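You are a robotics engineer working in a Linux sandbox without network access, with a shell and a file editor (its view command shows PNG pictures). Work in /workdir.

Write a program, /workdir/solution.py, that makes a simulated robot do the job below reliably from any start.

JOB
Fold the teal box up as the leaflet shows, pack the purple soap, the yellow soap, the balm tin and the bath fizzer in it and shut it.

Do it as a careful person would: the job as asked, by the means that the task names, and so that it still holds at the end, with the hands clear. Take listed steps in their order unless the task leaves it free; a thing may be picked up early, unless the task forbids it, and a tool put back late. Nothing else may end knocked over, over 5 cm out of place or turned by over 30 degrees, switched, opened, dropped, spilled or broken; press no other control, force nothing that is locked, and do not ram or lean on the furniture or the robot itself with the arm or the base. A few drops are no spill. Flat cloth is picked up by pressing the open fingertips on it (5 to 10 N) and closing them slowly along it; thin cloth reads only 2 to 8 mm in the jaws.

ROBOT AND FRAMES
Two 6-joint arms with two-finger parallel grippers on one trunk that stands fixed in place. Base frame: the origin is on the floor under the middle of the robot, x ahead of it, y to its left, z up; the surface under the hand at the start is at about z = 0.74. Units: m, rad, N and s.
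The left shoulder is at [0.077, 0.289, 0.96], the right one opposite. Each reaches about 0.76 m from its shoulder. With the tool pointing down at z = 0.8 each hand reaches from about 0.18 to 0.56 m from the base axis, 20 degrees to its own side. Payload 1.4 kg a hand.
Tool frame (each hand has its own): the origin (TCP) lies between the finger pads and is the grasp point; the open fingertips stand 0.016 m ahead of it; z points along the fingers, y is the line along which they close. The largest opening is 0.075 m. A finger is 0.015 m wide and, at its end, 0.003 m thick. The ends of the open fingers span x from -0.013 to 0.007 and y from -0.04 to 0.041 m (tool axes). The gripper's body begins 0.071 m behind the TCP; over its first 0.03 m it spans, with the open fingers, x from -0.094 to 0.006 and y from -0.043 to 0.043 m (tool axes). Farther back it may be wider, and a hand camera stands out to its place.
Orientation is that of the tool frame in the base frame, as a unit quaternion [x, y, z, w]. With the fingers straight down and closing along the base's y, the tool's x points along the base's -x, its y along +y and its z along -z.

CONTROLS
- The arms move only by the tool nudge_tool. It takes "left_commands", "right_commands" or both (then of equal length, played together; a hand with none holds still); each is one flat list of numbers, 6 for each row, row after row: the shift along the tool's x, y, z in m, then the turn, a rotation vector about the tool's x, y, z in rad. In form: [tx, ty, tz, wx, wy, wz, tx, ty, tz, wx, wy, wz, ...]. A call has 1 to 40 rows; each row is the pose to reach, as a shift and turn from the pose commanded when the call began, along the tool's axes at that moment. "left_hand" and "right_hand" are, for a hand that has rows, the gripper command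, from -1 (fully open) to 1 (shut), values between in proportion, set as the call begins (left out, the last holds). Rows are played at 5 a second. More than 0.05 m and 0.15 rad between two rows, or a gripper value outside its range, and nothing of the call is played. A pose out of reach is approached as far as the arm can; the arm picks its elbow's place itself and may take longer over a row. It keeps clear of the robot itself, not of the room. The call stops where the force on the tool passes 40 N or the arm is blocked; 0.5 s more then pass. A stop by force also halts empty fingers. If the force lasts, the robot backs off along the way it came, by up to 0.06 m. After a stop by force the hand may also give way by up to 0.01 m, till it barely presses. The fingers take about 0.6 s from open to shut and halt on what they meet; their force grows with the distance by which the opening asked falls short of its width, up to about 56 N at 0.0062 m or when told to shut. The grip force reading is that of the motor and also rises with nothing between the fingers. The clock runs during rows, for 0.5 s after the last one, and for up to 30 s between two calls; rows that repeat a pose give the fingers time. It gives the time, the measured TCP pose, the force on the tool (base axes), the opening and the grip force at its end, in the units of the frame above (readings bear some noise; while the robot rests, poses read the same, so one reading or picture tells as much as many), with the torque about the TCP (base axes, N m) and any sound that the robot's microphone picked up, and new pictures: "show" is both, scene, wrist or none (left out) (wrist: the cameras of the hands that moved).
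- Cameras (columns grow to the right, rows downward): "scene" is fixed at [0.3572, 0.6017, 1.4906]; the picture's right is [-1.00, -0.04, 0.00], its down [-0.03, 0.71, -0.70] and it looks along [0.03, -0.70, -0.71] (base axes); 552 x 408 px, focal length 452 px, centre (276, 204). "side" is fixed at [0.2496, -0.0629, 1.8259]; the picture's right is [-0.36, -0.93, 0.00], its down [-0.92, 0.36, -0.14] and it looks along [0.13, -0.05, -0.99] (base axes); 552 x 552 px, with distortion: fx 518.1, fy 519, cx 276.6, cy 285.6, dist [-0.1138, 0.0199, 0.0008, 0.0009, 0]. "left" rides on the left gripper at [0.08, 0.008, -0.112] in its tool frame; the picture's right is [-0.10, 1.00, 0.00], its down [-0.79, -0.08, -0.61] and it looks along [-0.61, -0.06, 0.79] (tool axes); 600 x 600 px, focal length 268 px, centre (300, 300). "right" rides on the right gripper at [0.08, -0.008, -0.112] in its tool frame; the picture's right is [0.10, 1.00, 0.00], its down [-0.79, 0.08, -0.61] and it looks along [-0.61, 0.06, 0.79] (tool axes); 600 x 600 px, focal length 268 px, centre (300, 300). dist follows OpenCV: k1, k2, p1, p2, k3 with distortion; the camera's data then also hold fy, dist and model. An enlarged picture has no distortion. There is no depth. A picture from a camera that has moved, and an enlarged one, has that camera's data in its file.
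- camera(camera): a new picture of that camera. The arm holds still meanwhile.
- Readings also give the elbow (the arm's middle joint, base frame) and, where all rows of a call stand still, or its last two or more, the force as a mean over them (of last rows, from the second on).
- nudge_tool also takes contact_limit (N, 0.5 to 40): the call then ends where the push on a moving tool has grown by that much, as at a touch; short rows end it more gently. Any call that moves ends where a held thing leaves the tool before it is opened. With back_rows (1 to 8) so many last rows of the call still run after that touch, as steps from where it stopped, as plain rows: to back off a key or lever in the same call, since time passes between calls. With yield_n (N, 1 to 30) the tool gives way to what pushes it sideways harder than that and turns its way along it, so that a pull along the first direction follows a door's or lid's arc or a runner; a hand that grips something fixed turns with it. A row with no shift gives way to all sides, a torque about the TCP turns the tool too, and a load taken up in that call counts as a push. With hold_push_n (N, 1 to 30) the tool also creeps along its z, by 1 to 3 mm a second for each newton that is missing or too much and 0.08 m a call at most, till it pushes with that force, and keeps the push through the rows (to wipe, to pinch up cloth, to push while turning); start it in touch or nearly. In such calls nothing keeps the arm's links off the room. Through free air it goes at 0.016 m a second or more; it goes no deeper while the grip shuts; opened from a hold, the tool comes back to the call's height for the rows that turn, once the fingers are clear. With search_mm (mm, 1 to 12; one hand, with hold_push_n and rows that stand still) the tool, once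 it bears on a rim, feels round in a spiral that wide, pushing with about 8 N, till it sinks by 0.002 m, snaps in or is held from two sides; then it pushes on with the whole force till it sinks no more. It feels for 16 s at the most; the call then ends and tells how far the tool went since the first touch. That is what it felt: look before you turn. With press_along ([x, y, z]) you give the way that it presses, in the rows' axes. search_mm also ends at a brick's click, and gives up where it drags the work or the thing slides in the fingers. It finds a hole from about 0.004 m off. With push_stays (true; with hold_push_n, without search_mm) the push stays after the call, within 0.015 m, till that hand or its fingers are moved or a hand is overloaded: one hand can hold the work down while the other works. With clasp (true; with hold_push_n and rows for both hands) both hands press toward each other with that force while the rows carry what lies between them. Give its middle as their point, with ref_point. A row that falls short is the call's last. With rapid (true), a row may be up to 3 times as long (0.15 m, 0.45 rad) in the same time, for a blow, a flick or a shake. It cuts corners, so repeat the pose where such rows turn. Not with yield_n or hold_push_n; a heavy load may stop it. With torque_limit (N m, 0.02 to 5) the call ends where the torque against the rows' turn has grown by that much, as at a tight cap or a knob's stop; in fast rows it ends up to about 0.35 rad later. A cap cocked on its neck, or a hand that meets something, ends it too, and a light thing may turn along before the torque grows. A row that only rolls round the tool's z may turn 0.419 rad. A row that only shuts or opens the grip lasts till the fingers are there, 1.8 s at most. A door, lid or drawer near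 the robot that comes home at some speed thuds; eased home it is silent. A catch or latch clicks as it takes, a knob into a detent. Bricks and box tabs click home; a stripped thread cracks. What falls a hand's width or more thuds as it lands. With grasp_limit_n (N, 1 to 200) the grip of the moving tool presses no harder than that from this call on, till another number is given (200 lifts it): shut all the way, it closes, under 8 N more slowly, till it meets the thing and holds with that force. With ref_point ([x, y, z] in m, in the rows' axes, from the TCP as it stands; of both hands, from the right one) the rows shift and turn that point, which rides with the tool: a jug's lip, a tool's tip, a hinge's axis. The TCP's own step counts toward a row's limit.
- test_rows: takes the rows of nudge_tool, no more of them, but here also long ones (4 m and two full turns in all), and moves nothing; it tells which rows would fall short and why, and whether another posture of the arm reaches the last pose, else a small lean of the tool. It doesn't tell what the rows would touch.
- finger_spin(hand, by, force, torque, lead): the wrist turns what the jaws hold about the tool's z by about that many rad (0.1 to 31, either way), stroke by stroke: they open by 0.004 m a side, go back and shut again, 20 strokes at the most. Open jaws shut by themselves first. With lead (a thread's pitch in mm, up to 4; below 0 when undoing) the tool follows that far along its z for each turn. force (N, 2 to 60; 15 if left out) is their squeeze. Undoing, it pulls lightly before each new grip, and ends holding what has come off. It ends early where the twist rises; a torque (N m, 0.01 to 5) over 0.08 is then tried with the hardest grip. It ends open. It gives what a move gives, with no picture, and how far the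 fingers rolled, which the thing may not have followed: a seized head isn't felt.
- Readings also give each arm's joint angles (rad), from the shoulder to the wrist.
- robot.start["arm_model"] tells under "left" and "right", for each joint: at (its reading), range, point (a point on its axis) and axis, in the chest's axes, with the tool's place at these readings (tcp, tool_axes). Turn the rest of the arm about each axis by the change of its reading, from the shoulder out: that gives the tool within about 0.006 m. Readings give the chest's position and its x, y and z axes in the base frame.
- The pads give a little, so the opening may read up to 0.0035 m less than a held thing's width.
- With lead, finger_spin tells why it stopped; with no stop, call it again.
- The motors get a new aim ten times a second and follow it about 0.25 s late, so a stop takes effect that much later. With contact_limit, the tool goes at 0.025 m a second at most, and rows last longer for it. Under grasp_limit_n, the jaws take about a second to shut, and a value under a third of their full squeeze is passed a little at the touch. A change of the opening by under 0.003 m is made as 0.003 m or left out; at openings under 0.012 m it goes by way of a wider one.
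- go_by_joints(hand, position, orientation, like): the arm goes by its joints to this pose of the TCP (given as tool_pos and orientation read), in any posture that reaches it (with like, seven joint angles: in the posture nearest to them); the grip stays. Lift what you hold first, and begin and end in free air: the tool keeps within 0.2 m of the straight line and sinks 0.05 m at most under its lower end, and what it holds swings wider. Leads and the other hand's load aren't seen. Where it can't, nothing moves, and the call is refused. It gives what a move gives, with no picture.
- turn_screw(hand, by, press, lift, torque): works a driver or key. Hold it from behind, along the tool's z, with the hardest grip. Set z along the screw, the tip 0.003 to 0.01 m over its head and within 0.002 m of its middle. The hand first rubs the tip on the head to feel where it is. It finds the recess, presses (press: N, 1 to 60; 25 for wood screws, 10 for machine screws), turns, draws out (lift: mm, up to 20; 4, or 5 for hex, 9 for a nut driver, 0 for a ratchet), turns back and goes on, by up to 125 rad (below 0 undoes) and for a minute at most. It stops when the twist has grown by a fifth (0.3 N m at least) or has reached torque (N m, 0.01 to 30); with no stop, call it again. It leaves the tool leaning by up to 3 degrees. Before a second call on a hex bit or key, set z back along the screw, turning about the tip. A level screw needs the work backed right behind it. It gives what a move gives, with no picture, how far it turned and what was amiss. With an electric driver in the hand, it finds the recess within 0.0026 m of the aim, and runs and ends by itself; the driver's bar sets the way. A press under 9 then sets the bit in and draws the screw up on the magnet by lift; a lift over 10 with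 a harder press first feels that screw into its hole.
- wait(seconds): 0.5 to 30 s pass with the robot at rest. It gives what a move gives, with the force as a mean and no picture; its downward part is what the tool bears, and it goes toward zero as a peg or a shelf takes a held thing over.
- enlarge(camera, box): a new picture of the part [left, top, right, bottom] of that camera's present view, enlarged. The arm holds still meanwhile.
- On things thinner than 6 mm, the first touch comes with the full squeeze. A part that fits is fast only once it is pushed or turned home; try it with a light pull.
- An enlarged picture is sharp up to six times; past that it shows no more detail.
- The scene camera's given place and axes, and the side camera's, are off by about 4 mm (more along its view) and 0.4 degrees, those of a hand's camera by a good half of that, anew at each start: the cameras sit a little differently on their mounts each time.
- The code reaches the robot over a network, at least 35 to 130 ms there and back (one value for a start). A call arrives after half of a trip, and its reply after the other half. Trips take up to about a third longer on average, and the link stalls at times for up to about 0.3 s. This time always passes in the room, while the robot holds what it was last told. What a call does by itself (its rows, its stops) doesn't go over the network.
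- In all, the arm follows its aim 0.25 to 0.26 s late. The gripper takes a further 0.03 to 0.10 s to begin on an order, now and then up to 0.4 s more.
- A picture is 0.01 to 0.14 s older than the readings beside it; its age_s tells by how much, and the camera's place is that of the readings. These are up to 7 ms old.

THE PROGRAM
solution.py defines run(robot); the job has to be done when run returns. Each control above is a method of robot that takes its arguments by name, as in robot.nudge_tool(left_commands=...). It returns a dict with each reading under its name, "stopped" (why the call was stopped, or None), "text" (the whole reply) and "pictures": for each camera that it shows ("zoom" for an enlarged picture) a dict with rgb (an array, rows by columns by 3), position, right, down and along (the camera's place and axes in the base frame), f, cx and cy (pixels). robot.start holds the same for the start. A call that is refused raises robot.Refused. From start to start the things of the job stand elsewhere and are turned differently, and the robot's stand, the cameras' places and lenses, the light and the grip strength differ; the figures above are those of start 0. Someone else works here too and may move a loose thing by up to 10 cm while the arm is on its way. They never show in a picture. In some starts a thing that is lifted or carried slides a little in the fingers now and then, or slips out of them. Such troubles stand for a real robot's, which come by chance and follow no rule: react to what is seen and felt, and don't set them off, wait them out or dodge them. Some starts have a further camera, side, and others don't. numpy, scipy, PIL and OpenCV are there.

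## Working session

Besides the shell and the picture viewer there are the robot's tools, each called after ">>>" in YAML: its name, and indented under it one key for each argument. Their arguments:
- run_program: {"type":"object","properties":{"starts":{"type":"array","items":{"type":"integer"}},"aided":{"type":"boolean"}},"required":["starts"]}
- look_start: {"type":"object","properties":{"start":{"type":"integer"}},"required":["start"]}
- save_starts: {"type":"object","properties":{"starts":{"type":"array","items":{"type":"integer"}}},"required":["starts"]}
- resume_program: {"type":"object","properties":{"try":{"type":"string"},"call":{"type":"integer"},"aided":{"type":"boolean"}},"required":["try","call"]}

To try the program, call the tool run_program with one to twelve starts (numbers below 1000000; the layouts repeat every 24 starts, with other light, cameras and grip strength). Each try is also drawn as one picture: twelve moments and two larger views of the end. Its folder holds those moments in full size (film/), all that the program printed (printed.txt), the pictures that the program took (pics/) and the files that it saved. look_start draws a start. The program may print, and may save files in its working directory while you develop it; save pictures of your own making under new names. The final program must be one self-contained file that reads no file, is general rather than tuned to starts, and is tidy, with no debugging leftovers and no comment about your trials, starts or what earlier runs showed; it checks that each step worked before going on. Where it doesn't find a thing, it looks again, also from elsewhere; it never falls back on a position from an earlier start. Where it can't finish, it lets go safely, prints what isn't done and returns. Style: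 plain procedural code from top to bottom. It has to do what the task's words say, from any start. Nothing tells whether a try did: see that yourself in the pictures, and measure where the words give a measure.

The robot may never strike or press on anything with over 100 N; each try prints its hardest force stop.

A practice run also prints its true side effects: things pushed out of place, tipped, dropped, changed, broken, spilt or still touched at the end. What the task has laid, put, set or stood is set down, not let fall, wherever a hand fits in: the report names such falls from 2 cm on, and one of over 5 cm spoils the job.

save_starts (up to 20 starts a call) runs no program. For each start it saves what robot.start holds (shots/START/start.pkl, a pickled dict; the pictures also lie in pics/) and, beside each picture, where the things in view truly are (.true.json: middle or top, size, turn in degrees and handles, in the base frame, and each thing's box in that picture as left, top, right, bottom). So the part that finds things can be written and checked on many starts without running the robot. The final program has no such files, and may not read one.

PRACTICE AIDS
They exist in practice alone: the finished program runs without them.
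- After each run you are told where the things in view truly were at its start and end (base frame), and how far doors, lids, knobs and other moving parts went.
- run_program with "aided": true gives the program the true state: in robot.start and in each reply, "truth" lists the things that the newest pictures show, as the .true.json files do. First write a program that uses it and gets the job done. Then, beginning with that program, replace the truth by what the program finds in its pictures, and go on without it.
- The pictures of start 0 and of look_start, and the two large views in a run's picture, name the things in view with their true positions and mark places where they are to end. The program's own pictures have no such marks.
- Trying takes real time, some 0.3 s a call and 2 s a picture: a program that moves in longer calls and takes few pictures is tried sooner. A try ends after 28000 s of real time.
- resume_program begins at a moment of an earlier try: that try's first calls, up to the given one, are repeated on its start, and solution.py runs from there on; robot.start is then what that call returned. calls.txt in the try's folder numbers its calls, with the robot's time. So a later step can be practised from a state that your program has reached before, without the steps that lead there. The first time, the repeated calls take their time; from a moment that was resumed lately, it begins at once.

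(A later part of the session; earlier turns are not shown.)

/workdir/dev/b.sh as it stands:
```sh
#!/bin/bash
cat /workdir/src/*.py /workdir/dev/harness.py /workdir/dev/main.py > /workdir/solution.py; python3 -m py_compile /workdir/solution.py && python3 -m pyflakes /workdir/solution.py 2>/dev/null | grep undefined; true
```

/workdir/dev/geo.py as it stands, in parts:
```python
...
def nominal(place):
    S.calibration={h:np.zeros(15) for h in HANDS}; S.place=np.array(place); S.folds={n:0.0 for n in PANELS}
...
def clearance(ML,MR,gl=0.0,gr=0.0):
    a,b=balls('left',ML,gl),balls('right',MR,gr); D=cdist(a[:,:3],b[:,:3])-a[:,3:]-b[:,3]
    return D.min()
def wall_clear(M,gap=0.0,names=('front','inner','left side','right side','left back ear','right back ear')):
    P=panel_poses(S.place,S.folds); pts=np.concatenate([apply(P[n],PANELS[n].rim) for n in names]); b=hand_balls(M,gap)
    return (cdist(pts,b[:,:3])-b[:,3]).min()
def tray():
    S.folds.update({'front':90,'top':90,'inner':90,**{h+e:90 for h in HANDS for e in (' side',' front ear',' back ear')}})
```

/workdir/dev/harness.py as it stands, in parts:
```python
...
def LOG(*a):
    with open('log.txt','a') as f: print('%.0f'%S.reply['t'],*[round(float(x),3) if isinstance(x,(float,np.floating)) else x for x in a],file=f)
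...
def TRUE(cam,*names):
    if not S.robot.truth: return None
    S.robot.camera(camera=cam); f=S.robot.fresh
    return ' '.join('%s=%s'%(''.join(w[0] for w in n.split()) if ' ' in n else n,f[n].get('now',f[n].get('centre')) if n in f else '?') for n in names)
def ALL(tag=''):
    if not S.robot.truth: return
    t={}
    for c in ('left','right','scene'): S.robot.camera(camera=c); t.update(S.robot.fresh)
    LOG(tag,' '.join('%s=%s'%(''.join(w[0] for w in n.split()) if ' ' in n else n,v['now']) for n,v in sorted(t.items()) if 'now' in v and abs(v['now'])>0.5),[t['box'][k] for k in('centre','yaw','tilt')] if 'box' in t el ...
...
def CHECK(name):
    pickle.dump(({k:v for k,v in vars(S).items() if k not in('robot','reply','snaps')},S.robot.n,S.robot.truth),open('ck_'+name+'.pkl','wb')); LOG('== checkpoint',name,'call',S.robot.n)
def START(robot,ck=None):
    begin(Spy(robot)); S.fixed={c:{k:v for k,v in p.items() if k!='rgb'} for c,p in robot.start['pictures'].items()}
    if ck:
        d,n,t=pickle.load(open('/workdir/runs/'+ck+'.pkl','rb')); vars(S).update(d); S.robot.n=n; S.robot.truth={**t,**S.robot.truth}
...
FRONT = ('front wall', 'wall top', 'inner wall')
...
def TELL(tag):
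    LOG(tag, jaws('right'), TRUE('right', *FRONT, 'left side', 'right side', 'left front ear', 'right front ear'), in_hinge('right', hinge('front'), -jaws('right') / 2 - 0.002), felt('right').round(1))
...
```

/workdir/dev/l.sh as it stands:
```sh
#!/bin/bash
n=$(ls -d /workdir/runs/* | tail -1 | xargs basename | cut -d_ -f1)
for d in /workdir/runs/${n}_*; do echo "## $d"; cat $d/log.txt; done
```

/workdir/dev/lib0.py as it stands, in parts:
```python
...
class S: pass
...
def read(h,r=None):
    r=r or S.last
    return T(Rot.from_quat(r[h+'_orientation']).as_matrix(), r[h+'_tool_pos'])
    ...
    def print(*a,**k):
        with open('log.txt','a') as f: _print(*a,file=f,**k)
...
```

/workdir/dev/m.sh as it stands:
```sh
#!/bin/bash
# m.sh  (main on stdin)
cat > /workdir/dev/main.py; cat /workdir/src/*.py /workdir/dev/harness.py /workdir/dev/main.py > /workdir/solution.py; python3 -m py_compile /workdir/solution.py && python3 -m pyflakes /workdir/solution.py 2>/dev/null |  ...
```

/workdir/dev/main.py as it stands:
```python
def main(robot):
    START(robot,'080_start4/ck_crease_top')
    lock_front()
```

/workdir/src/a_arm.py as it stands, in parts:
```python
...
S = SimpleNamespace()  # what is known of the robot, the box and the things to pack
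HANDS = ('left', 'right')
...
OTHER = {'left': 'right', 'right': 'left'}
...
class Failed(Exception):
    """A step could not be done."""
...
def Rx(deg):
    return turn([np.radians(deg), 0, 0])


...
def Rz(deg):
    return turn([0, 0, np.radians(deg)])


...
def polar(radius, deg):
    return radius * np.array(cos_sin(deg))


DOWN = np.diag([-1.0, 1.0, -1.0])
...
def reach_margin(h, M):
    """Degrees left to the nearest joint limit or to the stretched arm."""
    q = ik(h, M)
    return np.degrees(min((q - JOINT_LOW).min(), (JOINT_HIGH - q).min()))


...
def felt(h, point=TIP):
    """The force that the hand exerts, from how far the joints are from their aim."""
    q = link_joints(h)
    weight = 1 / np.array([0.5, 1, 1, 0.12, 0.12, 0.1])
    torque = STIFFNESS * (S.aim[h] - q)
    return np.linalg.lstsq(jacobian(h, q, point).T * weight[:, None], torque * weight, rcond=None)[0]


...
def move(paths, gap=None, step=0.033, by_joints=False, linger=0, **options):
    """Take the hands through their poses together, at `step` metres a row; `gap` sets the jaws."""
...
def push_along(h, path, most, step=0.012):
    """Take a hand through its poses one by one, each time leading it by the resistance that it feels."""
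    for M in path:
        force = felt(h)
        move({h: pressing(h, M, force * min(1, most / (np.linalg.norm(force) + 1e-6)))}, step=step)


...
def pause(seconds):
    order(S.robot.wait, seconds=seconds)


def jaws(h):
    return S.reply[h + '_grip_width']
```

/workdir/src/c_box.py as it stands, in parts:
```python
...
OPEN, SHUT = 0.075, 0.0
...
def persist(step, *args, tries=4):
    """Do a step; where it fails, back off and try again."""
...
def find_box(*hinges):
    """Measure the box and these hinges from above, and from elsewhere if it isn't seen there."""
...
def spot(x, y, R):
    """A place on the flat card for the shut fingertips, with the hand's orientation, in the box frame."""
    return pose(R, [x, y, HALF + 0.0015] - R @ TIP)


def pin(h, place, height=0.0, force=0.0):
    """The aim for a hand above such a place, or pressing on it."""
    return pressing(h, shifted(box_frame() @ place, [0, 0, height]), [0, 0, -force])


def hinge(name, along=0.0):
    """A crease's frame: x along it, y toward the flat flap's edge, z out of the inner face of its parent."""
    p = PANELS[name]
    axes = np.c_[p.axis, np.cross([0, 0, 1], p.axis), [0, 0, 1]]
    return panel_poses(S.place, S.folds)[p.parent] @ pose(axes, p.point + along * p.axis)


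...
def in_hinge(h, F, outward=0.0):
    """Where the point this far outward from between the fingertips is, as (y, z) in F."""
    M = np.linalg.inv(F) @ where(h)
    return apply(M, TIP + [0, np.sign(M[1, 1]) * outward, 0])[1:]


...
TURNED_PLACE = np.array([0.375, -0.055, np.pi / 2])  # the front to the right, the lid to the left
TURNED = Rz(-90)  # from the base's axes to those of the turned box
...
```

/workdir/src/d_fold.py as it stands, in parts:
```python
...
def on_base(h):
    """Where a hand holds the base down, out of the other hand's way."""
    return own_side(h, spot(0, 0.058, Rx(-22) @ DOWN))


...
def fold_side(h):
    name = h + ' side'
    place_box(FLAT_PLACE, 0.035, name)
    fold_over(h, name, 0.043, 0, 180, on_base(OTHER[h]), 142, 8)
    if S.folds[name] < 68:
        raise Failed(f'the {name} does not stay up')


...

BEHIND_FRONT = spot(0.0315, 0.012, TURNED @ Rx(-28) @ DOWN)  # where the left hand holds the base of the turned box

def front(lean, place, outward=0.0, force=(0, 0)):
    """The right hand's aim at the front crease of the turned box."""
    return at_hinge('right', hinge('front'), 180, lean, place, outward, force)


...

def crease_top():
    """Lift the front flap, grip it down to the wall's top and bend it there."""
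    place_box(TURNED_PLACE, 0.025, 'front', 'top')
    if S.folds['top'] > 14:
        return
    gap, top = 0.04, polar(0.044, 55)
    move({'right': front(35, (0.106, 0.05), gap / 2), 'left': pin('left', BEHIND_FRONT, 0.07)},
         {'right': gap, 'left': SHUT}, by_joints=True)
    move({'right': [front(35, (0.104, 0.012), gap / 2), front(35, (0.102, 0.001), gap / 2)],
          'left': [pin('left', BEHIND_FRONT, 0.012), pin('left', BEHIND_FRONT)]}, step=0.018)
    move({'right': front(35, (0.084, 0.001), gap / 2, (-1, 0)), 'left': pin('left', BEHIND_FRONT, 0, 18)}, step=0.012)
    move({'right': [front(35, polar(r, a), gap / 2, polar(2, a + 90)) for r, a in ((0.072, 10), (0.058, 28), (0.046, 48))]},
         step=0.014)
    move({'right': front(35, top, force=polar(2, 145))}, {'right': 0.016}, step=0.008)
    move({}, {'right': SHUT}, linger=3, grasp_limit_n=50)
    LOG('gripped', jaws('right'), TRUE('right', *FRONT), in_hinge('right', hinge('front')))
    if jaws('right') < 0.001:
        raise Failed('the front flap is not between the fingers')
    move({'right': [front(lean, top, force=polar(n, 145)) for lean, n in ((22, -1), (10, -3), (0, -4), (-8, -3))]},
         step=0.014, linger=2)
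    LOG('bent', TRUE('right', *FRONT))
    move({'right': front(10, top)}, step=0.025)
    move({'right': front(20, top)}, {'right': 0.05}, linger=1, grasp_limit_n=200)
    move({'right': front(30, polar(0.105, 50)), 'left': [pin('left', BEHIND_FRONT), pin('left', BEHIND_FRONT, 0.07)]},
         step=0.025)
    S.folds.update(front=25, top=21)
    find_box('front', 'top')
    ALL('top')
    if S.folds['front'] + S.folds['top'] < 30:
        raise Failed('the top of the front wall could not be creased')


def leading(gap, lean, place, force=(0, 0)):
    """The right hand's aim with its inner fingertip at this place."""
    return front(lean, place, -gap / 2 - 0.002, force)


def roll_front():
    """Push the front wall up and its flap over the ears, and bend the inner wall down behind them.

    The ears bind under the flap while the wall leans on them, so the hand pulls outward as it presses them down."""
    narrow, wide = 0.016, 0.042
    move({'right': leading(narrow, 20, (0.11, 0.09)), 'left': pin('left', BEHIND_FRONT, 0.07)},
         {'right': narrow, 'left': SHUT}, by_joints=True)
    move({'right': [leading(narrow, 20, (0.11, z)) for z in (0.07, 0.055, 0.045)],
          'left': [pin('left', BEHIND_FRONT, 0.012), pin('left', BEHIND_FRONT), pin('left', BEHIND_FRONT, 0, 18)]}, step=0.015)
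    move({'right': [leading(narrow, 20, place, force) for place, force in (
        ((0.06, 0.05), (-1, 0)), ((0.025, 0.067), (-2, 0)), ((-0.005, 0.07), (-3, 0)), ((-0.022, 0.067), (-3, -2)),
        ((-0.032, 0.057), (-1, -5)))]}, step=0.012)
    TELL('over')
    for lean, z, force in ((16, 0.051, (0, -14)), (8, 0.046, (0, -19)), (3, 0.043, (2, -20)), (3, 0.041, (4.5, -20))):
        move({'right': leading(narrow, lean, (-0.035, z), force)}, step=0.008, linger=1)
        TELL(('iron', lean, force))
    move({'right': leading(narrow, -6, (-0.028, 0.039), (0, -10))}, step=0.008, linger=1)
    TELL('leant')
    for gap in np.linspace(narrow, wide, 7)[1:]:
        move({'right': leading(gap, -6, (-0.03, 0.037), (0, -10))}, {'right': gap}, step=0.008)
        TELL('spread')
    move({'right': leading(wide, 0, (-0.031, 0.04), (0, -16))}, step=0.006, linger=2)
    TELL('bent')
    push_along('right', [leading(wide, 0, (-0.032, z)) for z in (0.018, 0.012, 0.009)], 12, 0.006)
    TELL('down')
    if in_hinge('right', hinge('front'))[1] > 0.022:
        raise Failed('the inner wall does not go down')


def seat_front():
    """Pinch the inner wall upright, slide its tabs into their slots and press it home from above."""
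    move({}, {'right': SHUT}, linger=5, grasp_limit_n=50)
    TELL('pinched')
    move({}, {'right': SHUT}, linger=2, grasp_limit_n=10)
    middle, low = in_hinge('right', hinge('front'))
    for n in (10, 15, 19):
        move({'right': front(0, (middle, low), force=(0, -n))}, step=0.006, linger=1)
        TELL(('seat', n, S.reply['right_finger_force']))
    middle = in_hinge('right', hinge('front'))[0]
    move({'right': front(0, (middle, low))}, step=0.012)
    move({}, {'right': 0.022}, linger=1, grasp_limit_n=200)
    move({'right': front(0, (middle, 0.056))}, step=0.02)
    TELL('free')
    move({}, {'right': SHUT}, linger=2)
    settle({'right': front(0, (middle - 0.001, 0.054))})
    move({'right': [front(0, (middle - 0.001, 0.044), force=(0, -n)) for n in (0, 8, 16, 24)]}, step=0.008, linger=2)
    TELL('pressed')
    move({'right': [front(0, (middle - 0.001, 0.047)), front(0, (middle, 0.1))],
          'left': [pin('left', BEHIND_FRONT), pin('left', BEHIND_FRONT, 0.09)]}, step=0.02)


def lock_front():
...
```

```bash
cd /workdir && cat > /tmp/g.py <<'EOF'
exec(open('/workdir/dev/geo.py').read())
nominal(TURNED_PLACE); tray()
for x in (0.0315,0.045,0.055):
  L=pin('left',spot(x,0.012,TURNED@Rx(-28)@DOWN))
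  for lean in (-5,-15,-20,-25,-30):
    M=leading(0.03,lean,(-0.028,0.038))
    print(x,lean,round(clearance(L,M,0,0.03),3),round(reach_margin('right',M)),round(reach_margin('left',L)),round(wall_clear(L),3))
EOF
python3 /tmp/g.py
```

```text
0.0315 -5 0.03 38 64 0.006
0.0315 -15 -0.007 29 64 0.006
0.0315 -20 -0.026 24 64 0.006
0.0315 -25 -0.043 18 64 0.006
0.0315 -30 -0.056 13 64 0.006
0.045 -5 0.044 38 64 0.006
0.045 -15 0.007 29 64 0.006
0.045 -20 -0.012 24 64 0.006
0.045 -25 -0.03 18 64 0.006
0.045 -30 -0.045 13 64 0.006
0.055 -5 0.054 38 64 0.011
0.055 -15 0.017 29 64 0.011
0.055 -20 -0.001 24 64 0.011
0.055 -25 -0.019 18 64 0.011
0.055 -30 -0.035 13 64 0.011
```

```bash
cd /workdir && cat > /tmp/g.py <<'EOF'
exec(open('/workdir/dev/geo.py').read())
nominal(TURNED_PLACE); tray(); S.folds['left back ear']=S.folds['right back ear']=80
for x,y,l,rz in ((0.0315,0.012,-28,0),(0.055,0.012,-35,0),(0.06,0.008,-40,0),(0.06,0.012,-35,0),(0.06,0.0,-35,-15),(0.06,0.012,-45,0)):
  L=pin('left',spot(x,y,TURNED@Rx(l)@Rz(rz)@DOWN))
  print(x,y,l,rz,round(reach_margin('left',L)),round(wall_clear(L),3),[round(float(clearance(L,leading(0.03,lean,(-0.028,0.038)),0,0.03)),3) for lean in (-15,-20,-25,-30)])
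EOF
python3 /tmp/g.py
```

```text
0.0315 0.012 -28 0 64 0.007 [-0.007, -0.026, -0.043, -0.056]
0.055 0.012 -35 0 57 0.007 [0.04, 0.022, 0.003, -0.014]
0.06 0.008 -40 0 52 0.009 [0.062, 0.043, 0.025, 0.007]
0.06 0.012 -35 0 57 0.01 [0.046, 0.027, 0.009, -0.008]
0.06 0.0 -35 -15 57 0.0 [0.034, 0.015, -0.002, -0.018]
0.06 0.012 -45 0 48 0.01 [0.077, 0.059, 0.04, 0.022]
```

```bash
cd /workdir && cat > /tmp/g.py <<'EOF'
exec(open('/workdir/dev/geo.py').read())
nominal(TURNED_PLACE); tray(); S.folds['left back ear']=S.folds['right back ear']=80
for x,y,l,rz in ((0.04,0.012,-42,0),(0.045,0.012,-40,0),(0.05,0.012,-40,0),(0.05,0.012,-37,0),(0.05,0.018,-40,0),(0.05,0.005,-40,0)):
  L=pin('left',spot(x,y,TURNED@Rx(l)@Rz(rz)@DOWN))
  print(x,y,l,rz,round(reach_margin('left',L)),round(wall_clear(L),3),[round(float(clearance(L,leading(0.03,lean,(-0.028,0.038)),0,0.03)),3) for lean in (-15,-20,-25,-30)])
EOF
python3 /tmp/g.py
```

```text
0.04 0.012 -42 0 51 -0.001 [0.047, 0.028, 0.009, -0.009]
0.045 0.012 -40 0 53 0.003 [0.046, 0.027, 0.008, -0.009]
0.05 0.012 -40 0 53 0.006 [0.051, 0.032, 0.014, -0.004]
0.05 0.012 -37 0 56 0.005 [0.041, 0.023, 0.004, -0.013]
0.05 0.018 -40 0 53 0.009 [0.051, 0.033, 0.014, -0.003]
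0.05 0.005 -40 0 53 0.0 [0.051, 0.032, 0.014, -0.004]
```

```bash
cd /workdir && cat > /tmp/a.py <<'EOF'
p='/workdir/src/d_fold.py'; s=open(p).read()
old=s[s.index("    move({'right': leading(narrow, -6, (-0.028, 0.039), (0, -10))}"):s.index("    TELL('bent')")]
new='''    move({'right': leading(narrow, -20, (-0.027, 0.037), (-1, -8))}, step=0.012, linger=1)
    TELL('leant')
    for gap in np.linspace(narrow, wide, 5)[1:]:
        move({'right': leading(gap, -20, (-0.027, 0.039), (-1.5, -6))}, {'right': gap}, step=0.008)
        TELL('spread')
    move({'right': leading(wide, 0, (-0.029, 0.039), (-1, -8))}, step=0.012)
    TELL('upright')
    move({'right': leading(wide, 0, (-0.031, 0.04), (0, -16))}, step=0.006, linger=2)
'''
s=s.replace(old,new).replace("narrow, wide = 0.016, 0.042","narrow, wide = 0.016, 0.046")
s=s.replace("BEHIND_FRONT = spot(0.0315, 0.012, TURNED @ Rx(-28) @ DOWN)","BEHIND_FRONT = spot(0.052, 0.017, TURNED @ Rx(-40) @ DOWN)")
a=s.index("def crease_top"); b=s.index("def leading")
t=s[a:b].replace("BEHIND_FRONT","hold").replace("gap, top = 0.04, polar(0.044, 55)","gap, top, hold = 0.04, polar(0.044, 55), spot(0.0315, 0.012, TURNED @ Rx(-28) @ DOWN)")
s=s[:a]+t+s[b:]
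open(p,'w').write(s)
EOF
python3 /tmp/a.py; dev/b.sh
```

```text
(no output)
```

>>> resume_program:
  try: "080_start4"
  call: 282
  aided: true

```text
start 4: the program ran to its end; ended at 487 s after 52 calls; force stops 0; side effects: gift box inner is still touched; picture: runs/082_start4/film.png
truly, at the start (base frame, m): teal box middle [0.456, -0.064, 0.741], turned -102.0 degrees; purple soap middle [0.367, 0.288, 0.751], turned 32.0 degrees; teal box inside top [0.458, -0.064, 0.743], turned -102.0 degrees; yellow soap middle [0.516, -0.263, 0.751], turned -139.0 degrees; balm tin middle [0.615, 0.089, 0.75], turned 100.0 degrees; bath fizzer middle [0.488, -0.423, 0.752], turned 87.0 degrees; teal box inner wall middle [0.312, -0.032, 0.741], turned to 0.0 degrees (shut 90.0, open 0.0); teal box left front ear middle [0.383, 0.068, 0.741], turned to -0.0 degrees (shut 90.0, open 0.0); teal box wall top middle [0.336, -0.037, 0.741], turned to -0.0 degrees (shut 90.0, open 0.0); teal box front wall middle [0.36, -0.042, 0.741], turned to -0.0 degrees (shut 90.0, open 0.0); teal box left side middle [0.481, 0.047, 0.741], turned to 0.0 degrees (shut 90.0, open 0.0); teal box right front ear middle [0.334, -0.152, 0.741], turned to -0.0 degrees (shut 90.0, open 0.0); teal box right side middle [0.432, -0.174, 0.741], turned to 0.0 degrees (shut 90.0, open 0.0); teal box left back ear middle [0.576, 0.026, 0.741], turned to 0.0 degrees (shut 90.0, open 0.0); teal box back wall middle [0.552, -0.085, 0.741], turned to -0.0 degrees (shut 90.0, open 0.0); teal box right back ear middle [0.527, -0.195, 0.741], turned to 0.0 degrees (shut 90.0, open 0.0)
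truly, at the end (base frame, m): teal box middle [0.374, -0.035, 0.783], turned 0.0 degrees; purple soap middle [0.302, 0.43, 0.751], turned -1.0 degrees; teal box inside top [0.374, -0.033, 0.785], turned 0.0 degrees; yellow soap middle [0.374, -0.378, 0.751], turned 178.0 degrees; balm tin middle [0.398, 0.43, 0.75], turned 145.0 degrees; bath fizzer middle [0.27, -0.372, 0.752], turned 155.0 degrees; teal box inner wall middle [0.373, -0.144, 0.854], turned to 10.0 degrees (shut 90.0, open 0.0); teal box wall top middle [0.374, -0.143, 0.829], turned to 37.6 degrees (shut 90.0, open 0.0); teal box front wall middle [0.374, -0.127, 0.811], turned to 32.6 degrees (shut 90.0, open 0.0); teal box right front ear middle [0.442, -0.103, 0.822], turned to 89.3 degrees (shut 90.0, open 0.0); teal box left back ear middle [0.302, 0.044, 0.795], turned to 81.8 degrees (shut 90.0, open 0.0); teal box left front ear middle [0.305, -0.106, 0.822], turned to 84.6 degrees (shut 90.0, open 0.0); teal box left side middle [0.278, -0.032, 0.804], turned to 79.7 degrees (shut 90.0, open 0.0); teal box back wall middle [0.374, 0.062, 0.767], turned to 1.5 degrees (shut 90.0, open 0.0); teal box right back ear middle [0.445, 0.043, 0.796], turned to 86.5 degrees (shut 90.0, open 0.0); teal box right side middle [0.469, -0.032, 0.805], turned to 79.4 degrees (shut 90.0, open 0.0)
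truly, parts that move: teal box inner wall turns from 90 (shut) to 0 (open) degrees: 0 at the start, 0 to 30.1 on the way, 10 at the end; teal box left front ear turns from 90 (shut) to 0 (open) degrees: -0 at the start, -0 to 100.3 on the way, 84.6 at the end; teal box wall top turns from 90 (shut) to 0 (open) degrees: -0 at the start, -0 to 93.3 on the way, 37.6 at the end; teal box front wall turns from 90 (shut) to 0 (open) degrees: -0 at the start, -0.1 to 92.1 on the way, 32.6 at the end; teal box left side turns from 90 (shut) to 0 (open) degrees: 0 at the start, 0 to 89.8 on the way, 79.7 at the end; teal box right front ear turns from 90 (shut) to 0 (open) degrees: -0 at the start, -0 to 101.6 on the way, 89.3 at the end; teal box right side turns from 90 (shut) to 0 (open) degrees: 0 at the start, 0 to 90.8 on the way, 79.4 at the end; teal box left back ear turns from 90 (shut) to 0 (open) degrees: 0 at the start, 0 to 81.8 on the way, 81.8 at the end
```

```bash
cd /workdir && dev/l.sh | cut -c1-170
```

```text
## /workdir/runs/082_start4
433 found [ 0.3743 -0.0563  1.5916] {'front': 25, 'top': 19, 'inner': 2}
443 over 0.016 fw=92.1 wt=44.7 iw=15.1 ls=79.0 rs=79.6 lfe=99.9 rfe=100.8 [-0.0324  0.0605] [-0.2  1.  -6.7]
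445 ('iron', 16, (0, -14)) 0.016 fw=92.0 wt=46.2 iw=25.3 ls=80.0 rs=80.0 lfe=99.9 rfe=100.4 [-0.0338  0.0549] [ -0.4  -0.1 -17. ]
448 ('iron', 8, (0, -19)) 0.016 fw=91.8 wt=50.3 iw=30.0 ls=81.2 rs=81.1 lfe=100.2 rfe=101.1 [-0.0346  0.0505] [ -0.2  -0.8 -21.7]
449 ('iron', 3, (2, -20)) 0.016 fw=91.1 wt=66.3 iw=26.0 ls=84.9 rs=85.0 lfe=100.3 rfe=101.6 [-0.0336  0.0455] [ -0.3  -3.  -21.5]
451 ('iron', 3, (4.5, -20)) 0.015 fw=86.1 wt=92.3 iw=28.5 ls=89.8 rs=90.8 lfe=89.3 rfe=89.5 [-0.0297  0.0388] [ -0.3  -5.3 -19.5]
453 leant 0.016 fw=86.1 wt=93.3 iw=21.8 ls=89.8 rs=89.9 lfe=89.3 rfe=89.3 [-0.0335  0.0355] [-0.2 -0.4 -7.8]
454 spread 0.023 fw=85.2 wt=91.9 iw=20.9 ls=89.6 rs=89.6 lfe=89.2 rfe=89.2 [-0.0386  0.0345] [ 0.2 -0.5 -4.6]
455 spread 0.031 fw=84.4 wt=91.3 iw=21.2 ls=89.6 rs=89.6 lfe=89.2 rfe=89.2 [-0.0436  0.0335] [ 0.4 -1.4 -4.2]
456 spread 0.038 fw=55.8 wt=75.1 iw=16.5 ls=81.0 rs=79.9 lfe=84.8 rfe=86.4 [-0.027  0.032] [-0.3  1.3 -3.1]
457 spread 0.046 fw=50.6 wt=65.2 iw=13.8 ls=80.9 rs=79.8 lfe=84.8 rfe=86.4 [-0.0273  0.0289] [-0.2  1.5 -2.2]
460 upright 0.047 fw=30.1 wt=57.2 iw=13.3 ls=80.9 rs=? lfe=84.8 rfe=86.4 [-0.0142  0.0242] [-0.8  2.5 -2. ]
462 bent 0.046 fw=40.6 wt=51.8 iw=13.1 ls=80.9 rs=? lfe=84.8 rfe=86.4 [-0.007   0.0028] [-0.5  0.9  0.7]
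466 down 0.046 fw=64.8 wt=51.7 iw=13.1 ls=80.9 rs=79.8 lfe=84.8 rfe=86.4 [-0.0334  0.0099] [ 0.6  1.3 -1.5]
468 pinched 0.002 fw=90.6 wt=3.8 iw=1.0 ls=80.1 rs=79.5 lfe=90.7 rfe=90.6 [-0.0075  0.0132] [ 0.6  2.  -3.5]
471 ('seat', 10, 13.7) 0.003 fw=89.1 wt=4.1 iw=2.8 ls=80.1 rs=79.5 lfe=89.4 rfe=89.5 [-0.0056  0.0125] [-0.8  0.2 -9.4]
472 ('seat', 15, 13.3) 0.003 fw=89.0 wt=4.1 iw=2.9 ls=80.1 rs=79.5 lfe=89.4 rfe=89.5 [-0.005   0.0123] [ -0.8   0.  -14.3]
474 ('seat', 19, 13.9) 0.003 fw=88.8 wt=4.1 iw=3.3 ls=80.1 rs=79.5 lfe=89.3 rfe=89.5 [-0.0048  0.0121] [ -0.9  -0.1 -18.2]
477 free 0.022 fw=67.6 wt=22.8 iw=7.3 ls=80.1 rs=? lfe=84.8 rfe=89.4 [-0.0097  0.0544] [-0.   0.8  0.4]
484 pressed 0.002 fw=-0.1 wt=79.3 iw=19.5 ls=79.7 rs=? lfe=84.8 rfe=89.4 [0.0338 0.0135] [-2.3  4.6 -9.5]
487 Traceback (most recent call last):
  File "solution.py", line 1524, in run
    try: main(robot)
         ~~~~^^^^^^^
  File "solution.py", line 1556, in main
    lock_front()
    ~~~~~~~~~~^^
  File "solution.py", line 1134, in lock_front
    raise Failed('the tabs did not click home')
<run_path>.Failed: the tabs did not click home
```

```bash
cd /workdir && grep -h -o "far [lr]s=[0-9.]*" runs/*/log.txt | sort | uniq -c | sort -k3 | awk '{print $3}' | cut -d= -f2 | sort -n | uniq | tail -8 | tr '\n' ' '; echo; grep -l "ls=8[6-9]\|ls=9" runs/0[2-5]*/log.txt | tr '\n' ' '; echo; grep -h "far \|set " runs/080_start*/log.txt | cut -c1-150; ls runs/080_start4 runs/080_start4/film | head -30; for r in runs/0[3-6]*; do [ -f $r/solution.py ] && grep -o "on_base(OTHER\[h\]), [0-9]*, [0-9]*" $r/solution.py | head -1 | sed "s|^|$r |"; done | awk '{print $3,$4}' | uniq -c
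```

```text
135.2 135.3 135.5 135.6 135.7 136.0 136.1 139.0 
runs/024_start8/log.txt runs/028_start8/log.txt runs/035_start7/log.txt runs/036_start7/log.txt runs/038_start7/log.txt runs/039_start7/log.txt runs/040_start7/log.txt runs/041_start7/log.txt runs/043_start7/log.txt runs/044_start7/log.txt runs/045_start7/log.txt runs/047_start7/log.txt runs/048_start7/log.txt runs/051_start7/log.txt runs/056_start7/log.txt runs/057_start7/log.txt runs/058_start7/log.txt 
208 far ls=135.1 [-0.022   0.0248] [ 0.1 -3.6 -5.5] [  0.2  -1.1 -24. ]
219 set left side True 80.408 [ 0.4084  0.0533 -0.052 ] ls=79.9
239 far rs=134.8 [-0.0283  0.0264] [ 1.7  2.3 -4.4] [ -0.3  -0.1 -24.3]
250 set right side True 81.187 [ 0.4069  0.0583 -0.0469] rs=79.5
628 far rw=155.4 [-0.0264  0.01  ] [-4.8 -0.1 -3.4] [  0.3  -0.8 -24.1]
637 set right wing True 96.94 [ 0.3766 -0.057   1.5917] rw=91.2
694 far lw=162.8 [-0.0264  0.0091] [ 4.8 -2.4 -3.3] [  0.3  -1.  -24.5]
704 set left wing True 102.607 [ 0.3769 -0.0586  1.5959] lw=96.7
754 far tuck=114.9 [-0.0111  0.0246] [ 0.2 -3.5 -2.3] [  0.4  -1.4 -23.9]
759 set tuck True 66.883 [ 0.3761 -0.0568  1.5905] tuck=60.6
228 far ls=136.0 [-0.0232  0.0245] [ 2.6 -3.9 -6.8] [ -0.6  -0.9 -23.6]
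240 set left side True 80.969 [0.4112 0.0486 0.0862] ls=80.4
260 far rs=135.1 [-0.0264  0.0253] [-0.3  1.7 -5.7] [  0.   -0.3 -24.5]
271 set right side True 82.202 [0.4083 0.0609 0.089 ] rs=79.8
652 far rw=166.2 [-0.0255  0.0064] [-6.7 -0.  -3.3] [ -1.   -1.5 -23.5]
662 set right wing True 104.184 [ 0.3773 -0.0621  1.6159] rw=98.3
720 far lw=165.0 [-0.0249  0.0075] [ 0.8 -2.6 -5.3] [ -0.3  -0.7 -24. ]
730 set left wing True 102.977 [ 0.3755 -0.0624  1.6112] lw=96.9
774 far tuck=115.8 [-0.0096  0.0239] [ 1.  -3.6 -2.4] [ -0.4  -1.4 -23.5]
779 set tuck True 67.061 [ 0.3761 -0.0616  1.6073] tuck=61.0
214 far ls=136.1 [-0.0225  0.0259] [ 0.1 -2.7 -6.3] [ -0.6  -1.8 -23.8]
226 set left side True 80.583 [ 0.4129  0.0509 -0.052 ] ls=80.6
245 far rs=134.6 [-0.0282  0.0264] [ 0.4  1.7 -4.1] [  0.4  -0.7 -24.2]
257 set right side True 80.684 [ 0.4108  0.0558 -0.0494] rs=79.5
217 far ls=135.6 [-0.0214  0.0243] [ 1.  -3.2 -5.8] [  0.7  -1.1 -24.7]
229 set left side True 80.374 [ 0.4057  0.0525 -0.0689] ls=80.2
249 far rs=135.6 [-0.026   0.0259] [ 1.5  2.1 -7.1] [ -0.6   0.5 -24.6]
261 set right side True 81.024 [ 0.4074  0.0663 -0.0691] rs=80.2
645 far rw=156.9 [-0.0262  0.0095] [-3.6  0.3 -1.9] [  1.3   0.3 -25.6]
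655 set right wing True 97.094 [ 0.3722 -0.0569  1.5894] rw=92.5
714 far lw=160.1 [-0.0265  0.0095] [ 1.4 -1.3 -3.9] [  1.1  -0.5 -25.5]
723 set left wing True 100.146 [ 0.3712 -0.0579  1.5848] lw=94.0
771 far tuck=117.8 [-0.0104  0.0225] [ 0.5 -4.1 -2.6] [  0.9  -1.2 -24.8]
776 set tuck True 69.601 [ 0.372  -0.0535  1.5662] tuck=62.7
runs/080_start4:
calls.txt
ck_cleared.pkl
ck_crease_front.pkl
ck_crease_side.pkl
ck_crease_top.pkl
ck_fold_ears.pkl
ck_fold_side.pkl
film
film.png
log.txt
pics
printed.txt
solution.py

runs/080_start4/film:
00_0s.png
01_32s.png
02_70s.png
03_95s.png
04_125s.png
05_157s.png
06_223s.png
07_284s.png
08_342s.png
09_414s.png
10_565s.png
11_638s.png
      5 140, 8
      1 155, 8
```

```bash
cd /workdir && grep checkpoint runs/080_start4/log.txt; cp src/d_fold.py dev/d_fold_iron.bak; cat > /tmp/a.py <<'EOF'
p='/workdir/src/d_fold.py'; s=open(p).read()
a=s.index("def roll_front"); b=s.index("def seat_front")
new='''def roll_front():
    """Push the front wall up and its flap over the ears, and bend the inner wall down behind them.

    The inner finger does this, while the outer one stays outside the wall."""
    gap = 0.046
    move({'right': leading(gap, 20, (0.11, 0.09)), 'left': pin('left', BEHIND_FRONT, 0.07)},
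         {'right': gap, 'left': SHUT}, by_joints=True)
    move({'right': [leading(gap, 20, (0.11, z)) for z in (0.07, 0.055, 0.045)],
          'left': [pin('left', BEHIND_FRONT, 0.012), pin('left', BEHIND_FRONT), pin('left', BEHIND_FRONT, 0, 18)]}, step=0.015)
    move({'right': [leading(gap, 20, place, force) for place, force in (
        ((0.06, 0.05), (-1, 0)), ((0.025, 0.067), (-2, 0)), ((-0.005, 0.07), (-3, 0)), ((-0.022, 0.067), (-3, -2)),
        ((-0.03, 0.057), (-1, -5)))]}, step=0.012)
    TELL('over')
    for lean, z, force in ((12, 0.05, (-0.5, -6)), (5, 0.044, (-0.5, -7)), (0, 0.04, (0, -10)), (0, 0.04, (0, -16))):
        move({'right': leading(gap, lean, (-0.031, z), force)}, step=0.008, linger=1)
        TELL(('iron', lean, force))
    push_along('right', [leading(gap, 0, (-0.032, z)) for z in (0.018, 0.012, 0.009)], 12, 0.006)
    TELL('down')
    if in_hinge('right', hinge('front'))[1] > 0.022:
        raise Failed('the inner wall does not go down')


'''
s=s[:a]+new+s[b:]
s=s.replace("on_base(OTHER[h]), 142, 8)","on_base(OTHER[h]), 156, 8)")
open(p,'w').write(s)
EOF
python3 /tmp/a.py; dev/m.sh <<'EOF'
def main(robot):
    START(robot,'080_start4/ck_crease_side')
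    for step in (fold_side, fold_ears):
        for h in HANDS:
            persist(step, h)
        CHECK(step.__name__)
    for step in (crease_front, crease_top):
        persist(step)
        CHECK(step.__name__)
    lock_front()
    CHECK('lock_front')
EOF
```

```text
118 == checkpoint cleared call 77
194 == checkpoint crease_side call 142
257 == checkpoint fold_side call 188
352 == checkpoint fold_ears call 232
406 == checkpoint crease_front call 261
431 == checkpoint crease_top call 282
```

>>> resume_program:
  try: "080_start4"
  call: 142
  aided: true

```text
start 4: the program ran to its end; ended at 476 s after 180 calls; force stops 0; side effects: none; picture: runs/083_start4/film.png
truly, at the start (base frame, m): teal box middle [0.456, -0.064, 0.741], turned -102.0 degrees; purple soap middle [0.367, 0.288, 0.751], turned 32.0 degrees; teal box inside top [0.458, -0.064, 0.743], turned -102.0 degrees; yellow soap middle [0.516, -0.263, 0.751], turned -139.0 degrees; balm tin middle [0.615, 0.089, 0.75], turned 100.0 degrees; bath fizzer middle [0.488, -0.423, 0.752], turned 87.0 degrees; teal box inner wall middle [0.312, -0.032, 0.741], turned to 0.0 degrees (shut 90.0, open 0.0); teal box left front ear middle [0.383, 0.068, 0.741], turned to -0.0 degrees (shut 90.0, open 0.0); teal box wall top middle [0.336, -0.037, 0.741], turned to -0.0 degrees (shut 90.0, open 0.0); teal box front wall middle [0.36, -0.042, 0.741], turned to -0.0 degrees (shut 90.0, open 0.0); teal box left side middle [0.481, 0.047, 0.741], turned to 0.0 degrees (shut 90.0, open 0.0); teal box right front ear middle [0.334, -0.152, 0.741], turned to -0.0 degrees (shut 90.0, open 0.0); teal box right side middle [0.432, -0.174, 0.741], turned to 0.0 degrees (shut 90.0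, open 0.0); teal box left back ear middle [0.576, 0.026, 0.741], turned to 0.0 degrees (shut 90.0, open 0.0); teal box back wall middle [0.552, -0.085, 0.741], turned to -0.0 degrees (shut 90.0, open 0.0); teal box right back ear middle [0.527, -0.195, 0.741], turned to 0.0 degrees (shut 90.0, open 0.0)
truly, at the end (base frame, m): teal box middle [0.378, -0.07, 0.742], turned 0.0 degrees; purple soap middle [0.302, 0.43, 0.751], turned -1.0 degrees; teal box inside top [0.378, -0.068, 0.743], turned 0.0 degrees; yellow soap middle [0.374, -0.378, 0.751], turned 178.0 degrees; balm tin middle [0.398, 0.43, 0.75], turned 145.0 degrees; bath fizzer middle [0.27, -0.372, 0.752], turned 155.0 degrees; teal box inner wall middle [0.377, -0.16, 0.79], turned to 69.0 degrees (shut 90.0, open 0.0); teal box wall top middle [0.377, -0.178, 0.775], turned to 33.1 degrees (shut 90.0, open 0.0); teal box left back ear middle [0.309, 0.007, 0.765], turned to 81.5 degrees (shut 90.0, open 0.0); teal box front wall middle [0.377, -0.162, 0.757], turned to 44.9 degrees (shut 90.0, open 0.0); teal box back wall middle [0.378, 0.029, 0.742], turned to 0.0 degrees (shut 90.0, open 0.0); teal box left front ear middle [0.311, -0.147, 0.765], turned to 81.8 degrees (shut 90.0, open 0.0); teal box right front ear middle [0.446, -0.143, 0.767], turned to 89.3 degrees (shut 90.0, open 0.0); teal box right back ear middle [0.449, 0.005, 0.766], turned to 85.7 degrees (shut 90.0, open 0.0); teal box left side middle [0.284, -0.07, 0.763], turned to 85.1 degrees (shut 90.0, open 0.0); teal box right side middle [0.473, -0.07, 0.763], turned to 81.1 degrees (shut 90.0, open 0.0)
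truly, parts that move: teal box inner wall turns from 90 (shut) to 0 (open) degrees: 0 at the start, 0 to 124.2 on the way, 69 at the end; teal box left front ear turns from 90 (shut) to 0 (open) degrees: -0 at the start, -20.9 to 140.4 on the way, 81.8 at the end; teal box wall top turns from 90 (shut) to 0 (open) degrees: -0 at the start, -0 to 59.6 on the way, 33.1 at the end; teal box front wall turns from 90 (shut) to 0 (open) degrees: -0 at the start, -0 to 91.8 on the way, 44.9 at the end; teal box left side turns from 90 (shut) to 0 (open) degrees: 0 at the start, 0 to 143.5 on the way, 85.1 at the end; teal box right front ear turns from 90 (shut) to 0 (open) degrees: -0 at the start, -4.7 to 154.4 on the way, 89.3 at the end; teal box right side turns from 90 (shut) to 0 (open) degrees: 0 at the start, 0 to 136.6 on the way, 81.1 at the end; teal box left back ear turns from 90 (shut) to 0 (open) degrees: 0 at the start, -20.8 to 142.1 on the way, 81.5 at the end
```

```bash
cd /workdir && dev/l.sh | cut -c1-170
```

```text
## /workdir/runs/083_start4
197 found [ 0.4151  0.0536 -0.0452] {'left side': 13}
206 at edge left side -0.6 [0.0002 0.0036] [ 0.1 -3.9 -2.4] ls=13.8
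215 far ls=140.2 [-0.0245  0.0233] [ 2.  -5.1 -9.9] [ -0.5  -1.6 -23.7]
227 set left side True 84.422 [ 0.4161  0.0494 -0.058 ] ls=84.8
230 found [ 0.4144  0.0552 -0.0482] {'right side': 13}
238 at edge right side 0.2 [-0.0066  0.0041] [ 0.1  2.4 -1.3] rs=10.1
247 far rs=136.0 [-0.0261  0.0221] [ 0.5  2.5 -7.8] [  0.4  -0.6 -24.2]
259 set right side True 80.427 [ 0.4118  0.0554 -0.0546] rs=80.8
259 == checkpoint fold_side call 190
261 found [ 0.4149  0.0541 -0.0501] {'left side': 88, 'left back ear': -3, 'left front ear': -8}
307 found [ 0.4151  0.0553 -0.0564] {'left side': 79, 'left back ear': 84, 'left front ear': 74}
307 ears lbe=81.7 lfe=80.9 ls=75.6 rbe=-1.1 rfe=-1.1 rs=80.5 [[0.417, 0.05, 0.742], -94.0, 0]
309 found [ 0.4147  0.0558 -0.0567] {'right side': 82, 'right back ear': -1, 'right front ear': -1}
354 found [ 0.4151  0.0558 -0.0542] {'right side': 73, 'right back ear': 83, 'right front ear': 88}
354 ears lbe=81.7 lfe=80.8 ls=75.6 rbe=85.9 rfe=89.3 rs=72.2 [[0.417, 0.05, 0.742], -94.0, 0]
354 == checkpoint fold_ears call 234
356 found [ 0.4156  0.0562 -0.0541] {'left side': 77, 'right side': 74, 'front': 0}
356 drag right [ 0.4105 -0.0383  0.7754] 12.446
365 gripped 0.003
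379 found [ 0.3749 -0.0545  1.5731] {'left side': 80, 'right side': 81, 'front': 1}
390 gripped 0.003
397 tipped fw=33.5
408 found [ 0.3766 -0.057   1.5852] {'front': 11}
408 == checkpoint crease_front call 263
410 found [ 0.3766 -0.0571  1.5856] {'front': 9, 'top': 4}
421 gripped 0.002 fw=50.9 wt=3.0 iw=0.9 [0.0258 0.0343]
426 bent fw=45.8 wt=47.9 iw=5.3
433 found [ 0.3771 -0.0575  1.5862] {'front': 25, 'top': 24}
433 top fw=25.4 iw=1.4 lbe=81.6 lfe=80.9 ls=79.8 rfe=88.7 wt=22.2 [[0.375, -0.064, 0.742], -1.0, 0]
433 == checkpoint crease_top call 284
435 found [ 0.377  -0.0575  1.586 ] {'front': 25, 'top': 24, 'inner': 0}
445 over 0.046 fw=91.8 wt=52.5 iw=13.3 ls=80.8 rs=81.0 lfe=100.0 rfe=99.8 [-0.0341  0.0578] [-0.1 -0.6 -4.7]
447 ('iron', 12, (-0.5, -6)) 0.046 fw=91.7 wt=52.5 iw=22.2 ls=81.3 rs=81.3 lfe=99.8 rfe=99.8 [-0.0356  0.0539] [-0.2 -1.1 -8.2]
449 ('iron', 5, (-0.5, -7)) 0.046 fw=91.5 wt=51.3 iw=39.8 ls=82.1 rs=82.1 lfe=98.9 rfe=99.0 [-0.0366  0.0463] [-0.  -1.4 -7.8]
451 ('iron', 0, (0, -10)) 0.046 fw=91.0 wt=47.0 iw=68.8 ls=83.4 rs=83.4 lfe=94.8 rfe=94.8 [-0.0335  0.0356] [-0.3 -2.  -7.8]
452 ('iron', 0, (0, -16)) 0.046 fw=90.8 wt=45.8 iw=85.1 ls=84.0 rs=84.0 lfe=93.4 rfe=93.4 [-0.0301  0.0286] [ -0.6  -2.5 -10.8]
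455 down 0.047 fw=86.8 wt=42.9 iw=94.9 ls=85.3 rs=85.3 lfe=89.1 rfe=89.1 [-0.0339  0.0059] [ 1.2 -4.9  2.7]
457 pinched 0.009 fw=90.7 wt=55.1 iw=123.9 ls=87.1 rs=87.1 lfe=90.0 rfe=90.0 [-0.0026  0.0057] [ 0.4 -2.   2.2]
460 ('seat', 10, 13.0) 0.009 fw=90.6 wt=59.4 iw=119.9 ls=87.5 rs=87.5 lfe=90.0 rfe=90.0 [-0.0031  0.0006] [-0.  -0.6 -7.3]
462 ('seat', 15, 13.4) 0.009 fw=90.6 wt=59.5 iw=119.8 ls=87.6 rs=87.6 lfe=90.0 rfe=90.0 [-0.0032  0.0004] [ -0.2  -0.9 -12.1]
463 ('seat', 19, 12.8) 0.009 fw=90.6 wt=59.6 iw=119.8 ls=87.6 rs=87.6 lfe=90.0 rfe=90.0 [-0.0032  0.0002] [ -0.3  -1.  -15.9]
467 free 0.022 fw=56.3 wt=33.4 iw=72.1 ls=85.2 rs=? lfe=84.3 rfe=88.9 [-0.0099  0.0559] [ 0.2 -0.2  0. ]
473 pressed 0.0 fw=44.8 wt=36.9 iw=89.2 ls=90.7 rs=89.4 lfe=88.0 rfe=96.0 [-0.0035  0.0426] [ -0.5  -1.5 -22.6]
476 Traceback (most recent call last):
  File "solution.py", line 1515, in run
    try: main(robot)
         ~~~~^^^^^^^
  File "solution.py", line 1554, in main
    lock_front()
    ~~~~~~~~~~^^
  File "solution.py", line 1125, in lock_front
    raise Failed('the tabs did not click home')
<run_path>.Failed: the tabs did not click home
```

```bash
cd /workdir && cat > /tmp/a.py <<'EOF'
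p='/workdir/src/d_fold.py'; s=open(p).read()
s=s.replace("on_base(OTHER[h]), 156, 8)","on_base(OTHER[h]), 142, 8)")
a=s.index("    LOG('bent', TRUE('right', *FRONT))"); b=s.index("def leading")
s=s[:a]+'''    LOG('bent', TRUE('right', *FRONT))
    for angle, lean, n in ((40, -10, 4), (25, -12, 5), (12, -14, 6), (3, -15, 7)):
        move({'right': front(lean, polar(0.044, angle), force=polar(n, angle - 90))}, step=0.01, linger=1)
        LOG('bent', angle, jaws('right'), TRUE('right', *FRONT), in_hinge('right', hinge('front')), felt('right').round(1))
    pause(5)
    move({'right': front(5, polar(0.044, 25))}, step=0.015)
    LOG('back', jaws('right'), TRUE('right', *FRONT), in_hinge('right', hinge('front')), felt('right').round(1))
    move({}, {'right': 0.04}, linger=2, grasp_limit_n=200)
    move({'right': front(5, (0.045, 0.09)), 'left': [pin('left', hold), pin('left', hold, 0.07)]}, step=0.025)
    S.folds.update(front=25, top=50, inner=8)
    find_box('front', 'top')
    ALL('top')
    if S.folds['front'] + S.folds['top'] < 55:
        raise Failed('the top of the front wall could not be creased')


'''+s[b:]
a=s.index("def roll_front"); b=s.index("def seat_front")
s=s[:a]+'''def roll_front():
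    """Push the front wall up and its flap over the ears, and bend the inner wall down behind them.

    The inner finger does this, while the outer one stays outside the wall."""
    gap = 0.046
    move({'right': leading(gap, 15, (0.075, 0.09)), 'left': pin('left', BEHIND_FRONT, 0.07)},
         {'right': gap, 'left': SHUT}, by_joints=True)
    move({'right': [leading(gap, 15, (0.075, z)) for z in (0.07, 0.055, 0.045)],
          'left': [pin('left', BEHIND_FRONT, 0.012), pin('left', BEHIND_FRONT), pin('left', BEHIND_FRONT, 0, 18)]}, step=0.015)
    move({'right': [leading(gap, 15, polar(0.064, angle), polar(n, angle + 90))
                    for angle, n in ((45, 0), (65, 1.5), (85, 2.5), (105, 3))]}, step=0.012)
    TELL('up')
    move({'right': leading(gap, 15, (-0.03, 0.056), (-1, -4))}, step=0.012)
    TELL('over')
    for lean, z, force in ((8, 0.047, (0, -7)), (0, 0.04, (0, -10)), (0, 0.034, (0, -12))):
        move({'right': leading(gap, lean, (-0.031, z), force)}, step=0.008, linger=1)
        TELL(('iron', lean, force))
    push_along('right', [leading(gap, 0, (-0.032, z)) for z in (0.02, 0.014)], 12, 0.006)
    TELL('down')
    if in_hinge('right', hinge('front'))[1] > 0.024:
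        raise Failed('the inner wall does not go down')


'''+s[b:]
s=s.replace('''    move({}, {'right': SHUT}, linger=2, grasp_limit_n=10)
    middle, low = in_hinge('right', hinge('front'))
''','''    middle, low = in_hinge('right', hinge('front'))[0], 0.018
    move({'right': front(0, in_hinge('right', hinge('front')))}, step=0.012)
    move({}, {'right': 0.016}, linger=1, grasp_limit_n=200)
    move({'right': front(0, (middle, low))}, step=0.012, linger=1)
    TELL('higher')
    move({}, {'right': SHUT}, linger=5, grasp_limit_n=10)
    TELL('again')
''')
open(p,'w').write(s)
EOF
python3 /tmp/a.py; dev/m.sh <<'EOF'
def main(robot):
    START(robot,'080_start4/ck_crease_front')
    crease_top()
    CHECK('crease_top')
    lock_front()
    CHECK('lock_front')
EOF
```

```text
(no output)
```

>>> resume_program:
  try: "080_start4"
  call: 261
  aided: true

```text
start 4: the program ran to its end; ended at 492 s after 73 calls; force stops 0; side effects: gift box inner is still touched; picture: runs/084_start4/film.png
truly, at the start (base frame, m): teal box middle [0.456, -0.064, 0.741], turned -102.0 degrees; purple soap middle [0.367, 0.288, 0.751], turned 32.0 degrees; teal box inside top [0.458, -0.064, 0.743], turned -102.0 degrees; yellow soap middle [0.516, -0.263, 0.751], turned -139.0 degrees; balm tin middle [0.615, 0.089, 0.75], turned 100.0 degrees; bath fizzer middle [0.488, -0.423, 0.752], turned 87.0 degrees; teal box inner wall middle [0.312, -0.032, 0.741], turned to 0.0 degrees (shut 90.0, open 0.0); teal box left front ear middle [0.383, 0.068, 0.741], turned to -0.0 degrees (shut 90.0, open 0.0); teal box wall top middle [0.336, -0.037, 0.741], turned to -0.0 degrees (shut 90.0, open 0.0); teal box front wall middle [0.36, -0.042, 0.741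], turned to -0.0 degrees (shut 90.0, open 0.0); teal box left side middle [0.481, 0.047, 0.741], turned to 0.0 degrees (shut 90.0, open 0.0); teal box right front ear middle [0.334, -0.152, 0.741], turned to -0.0 degrees (shut 90.0, open 0.0); teal box right side middle [0.432, -0.174, 0.741], turned to 0.0 degrees (shut 90.0, open 0.0); teal box left back ear middle [0.576, 0.026, 0.741], turned to 0.0 degrees (shut 90.0, open 0.0); teal box back wall middle [0.552, -0.085, 0.741], turned to -0.0 degrees (shut 90.0, open 0.0); teal box right back ear middle [0.527, -0.195, 0.741], turned to 0.0 degrees (shut 90.0, open 0.0)
truly, at the end (base frame, m): teal box middle [0.372, -0.057, 0.77], turned 0.0 degrees; purple soap middle [0.302, 0.43, 0.751], turned -1.0 degrees; teal box inside top [0.372, -0.056, 0.771], turned 0.0 degrees; yellow soap middle [0.374, -0.378, 0.751], turned 178.0 degrees; balm tin middle [0.398, 0.43, 0.75], turned 145.0 degrees; bath fizzer middle [0.27, -0.372, 0.752], turned 155.0 degrees; teal box inner wall middle [0.372, -0.173, 0.826], turned to 2.9 degrees (shut 90.0, open 0.0); teal box wall top middle [0.372, -0.173, 0.802], turned to 61.9 degrees (shut 90.0, open 0.0); teal box front wall middle [0.372, -0.153, 0.789], turned to 16.8 degrees (shut 90.0, open 0.0); teal box left back ear middle [0.3, 0.022, 0.784], turned to 81.6 degrees (shut 90.0, open 0.0); teal box right front ear middle [0.441, -0.127, 0.805], turned to 88.8 degrees (shut 90.0, open 0.0); teal box back wall middle [0.372, 0.04, 0.757], turned to 1.9 degrees (shut 90.0, open 0.0); teal box left front ear middle [0.303, -0.129, 0.806], turned to 84.1 degrees (shut 90.0, open 0.0); teal box right back ear middle [0.443, 0.02, 0.784], turned to 86.4 degrees (shut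 90.0, open 0.0); teal box left side middle [0.276, -0.054, 0.791], turned to 79.2 degrees (shut 90.0, open 0.0); teal box right side middle [0.467, -0.055, 0.791], turned to 79.7 degrees (shut 90.0, open 0.0)
truly, parts that move: teal box inner wall turns from 90 (shut) to 0 (open) degrees: 0 at the start, -2.7 to 11.5 on the way, 2.9 at the end; teal box left front ear turns from 90 (shut) to 0 (open) degrees: -0 at the start, -3.9 to 146.8 on the way, 84.1 at the end; teal box wall top turns from 90 (shut) to 0 (open) degrees: -0 at the start, -0 to 94.4 on the way, 61.9 at the end; teal box front wall turns from 90 (shut) to 0 (open) degrees: -0 at the start, -0.1 to 50.3 on the way, 16.8 at the end; teal box left side turns from 90 (shut) to 0 (open) degrees: 0 at the start, 0 to 136.3 on the way, 79.2 at the end; teal box right front ear turns from 90 (shut) to 0 (open) degrees: -0 at the start, -0.9 to 154.8 on the way, 88.8 at the end; teal box right side turns from 90 (shut) to 0 (open) degrees: 0 at the start, 0 to 134.6 on the way, 79.7 at the end; teal box left back ear turns from 90 (shut) to 0 (open) degrees: 0 at the start, -3.9 to 142.3 on the way, 81.6 at the end
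```

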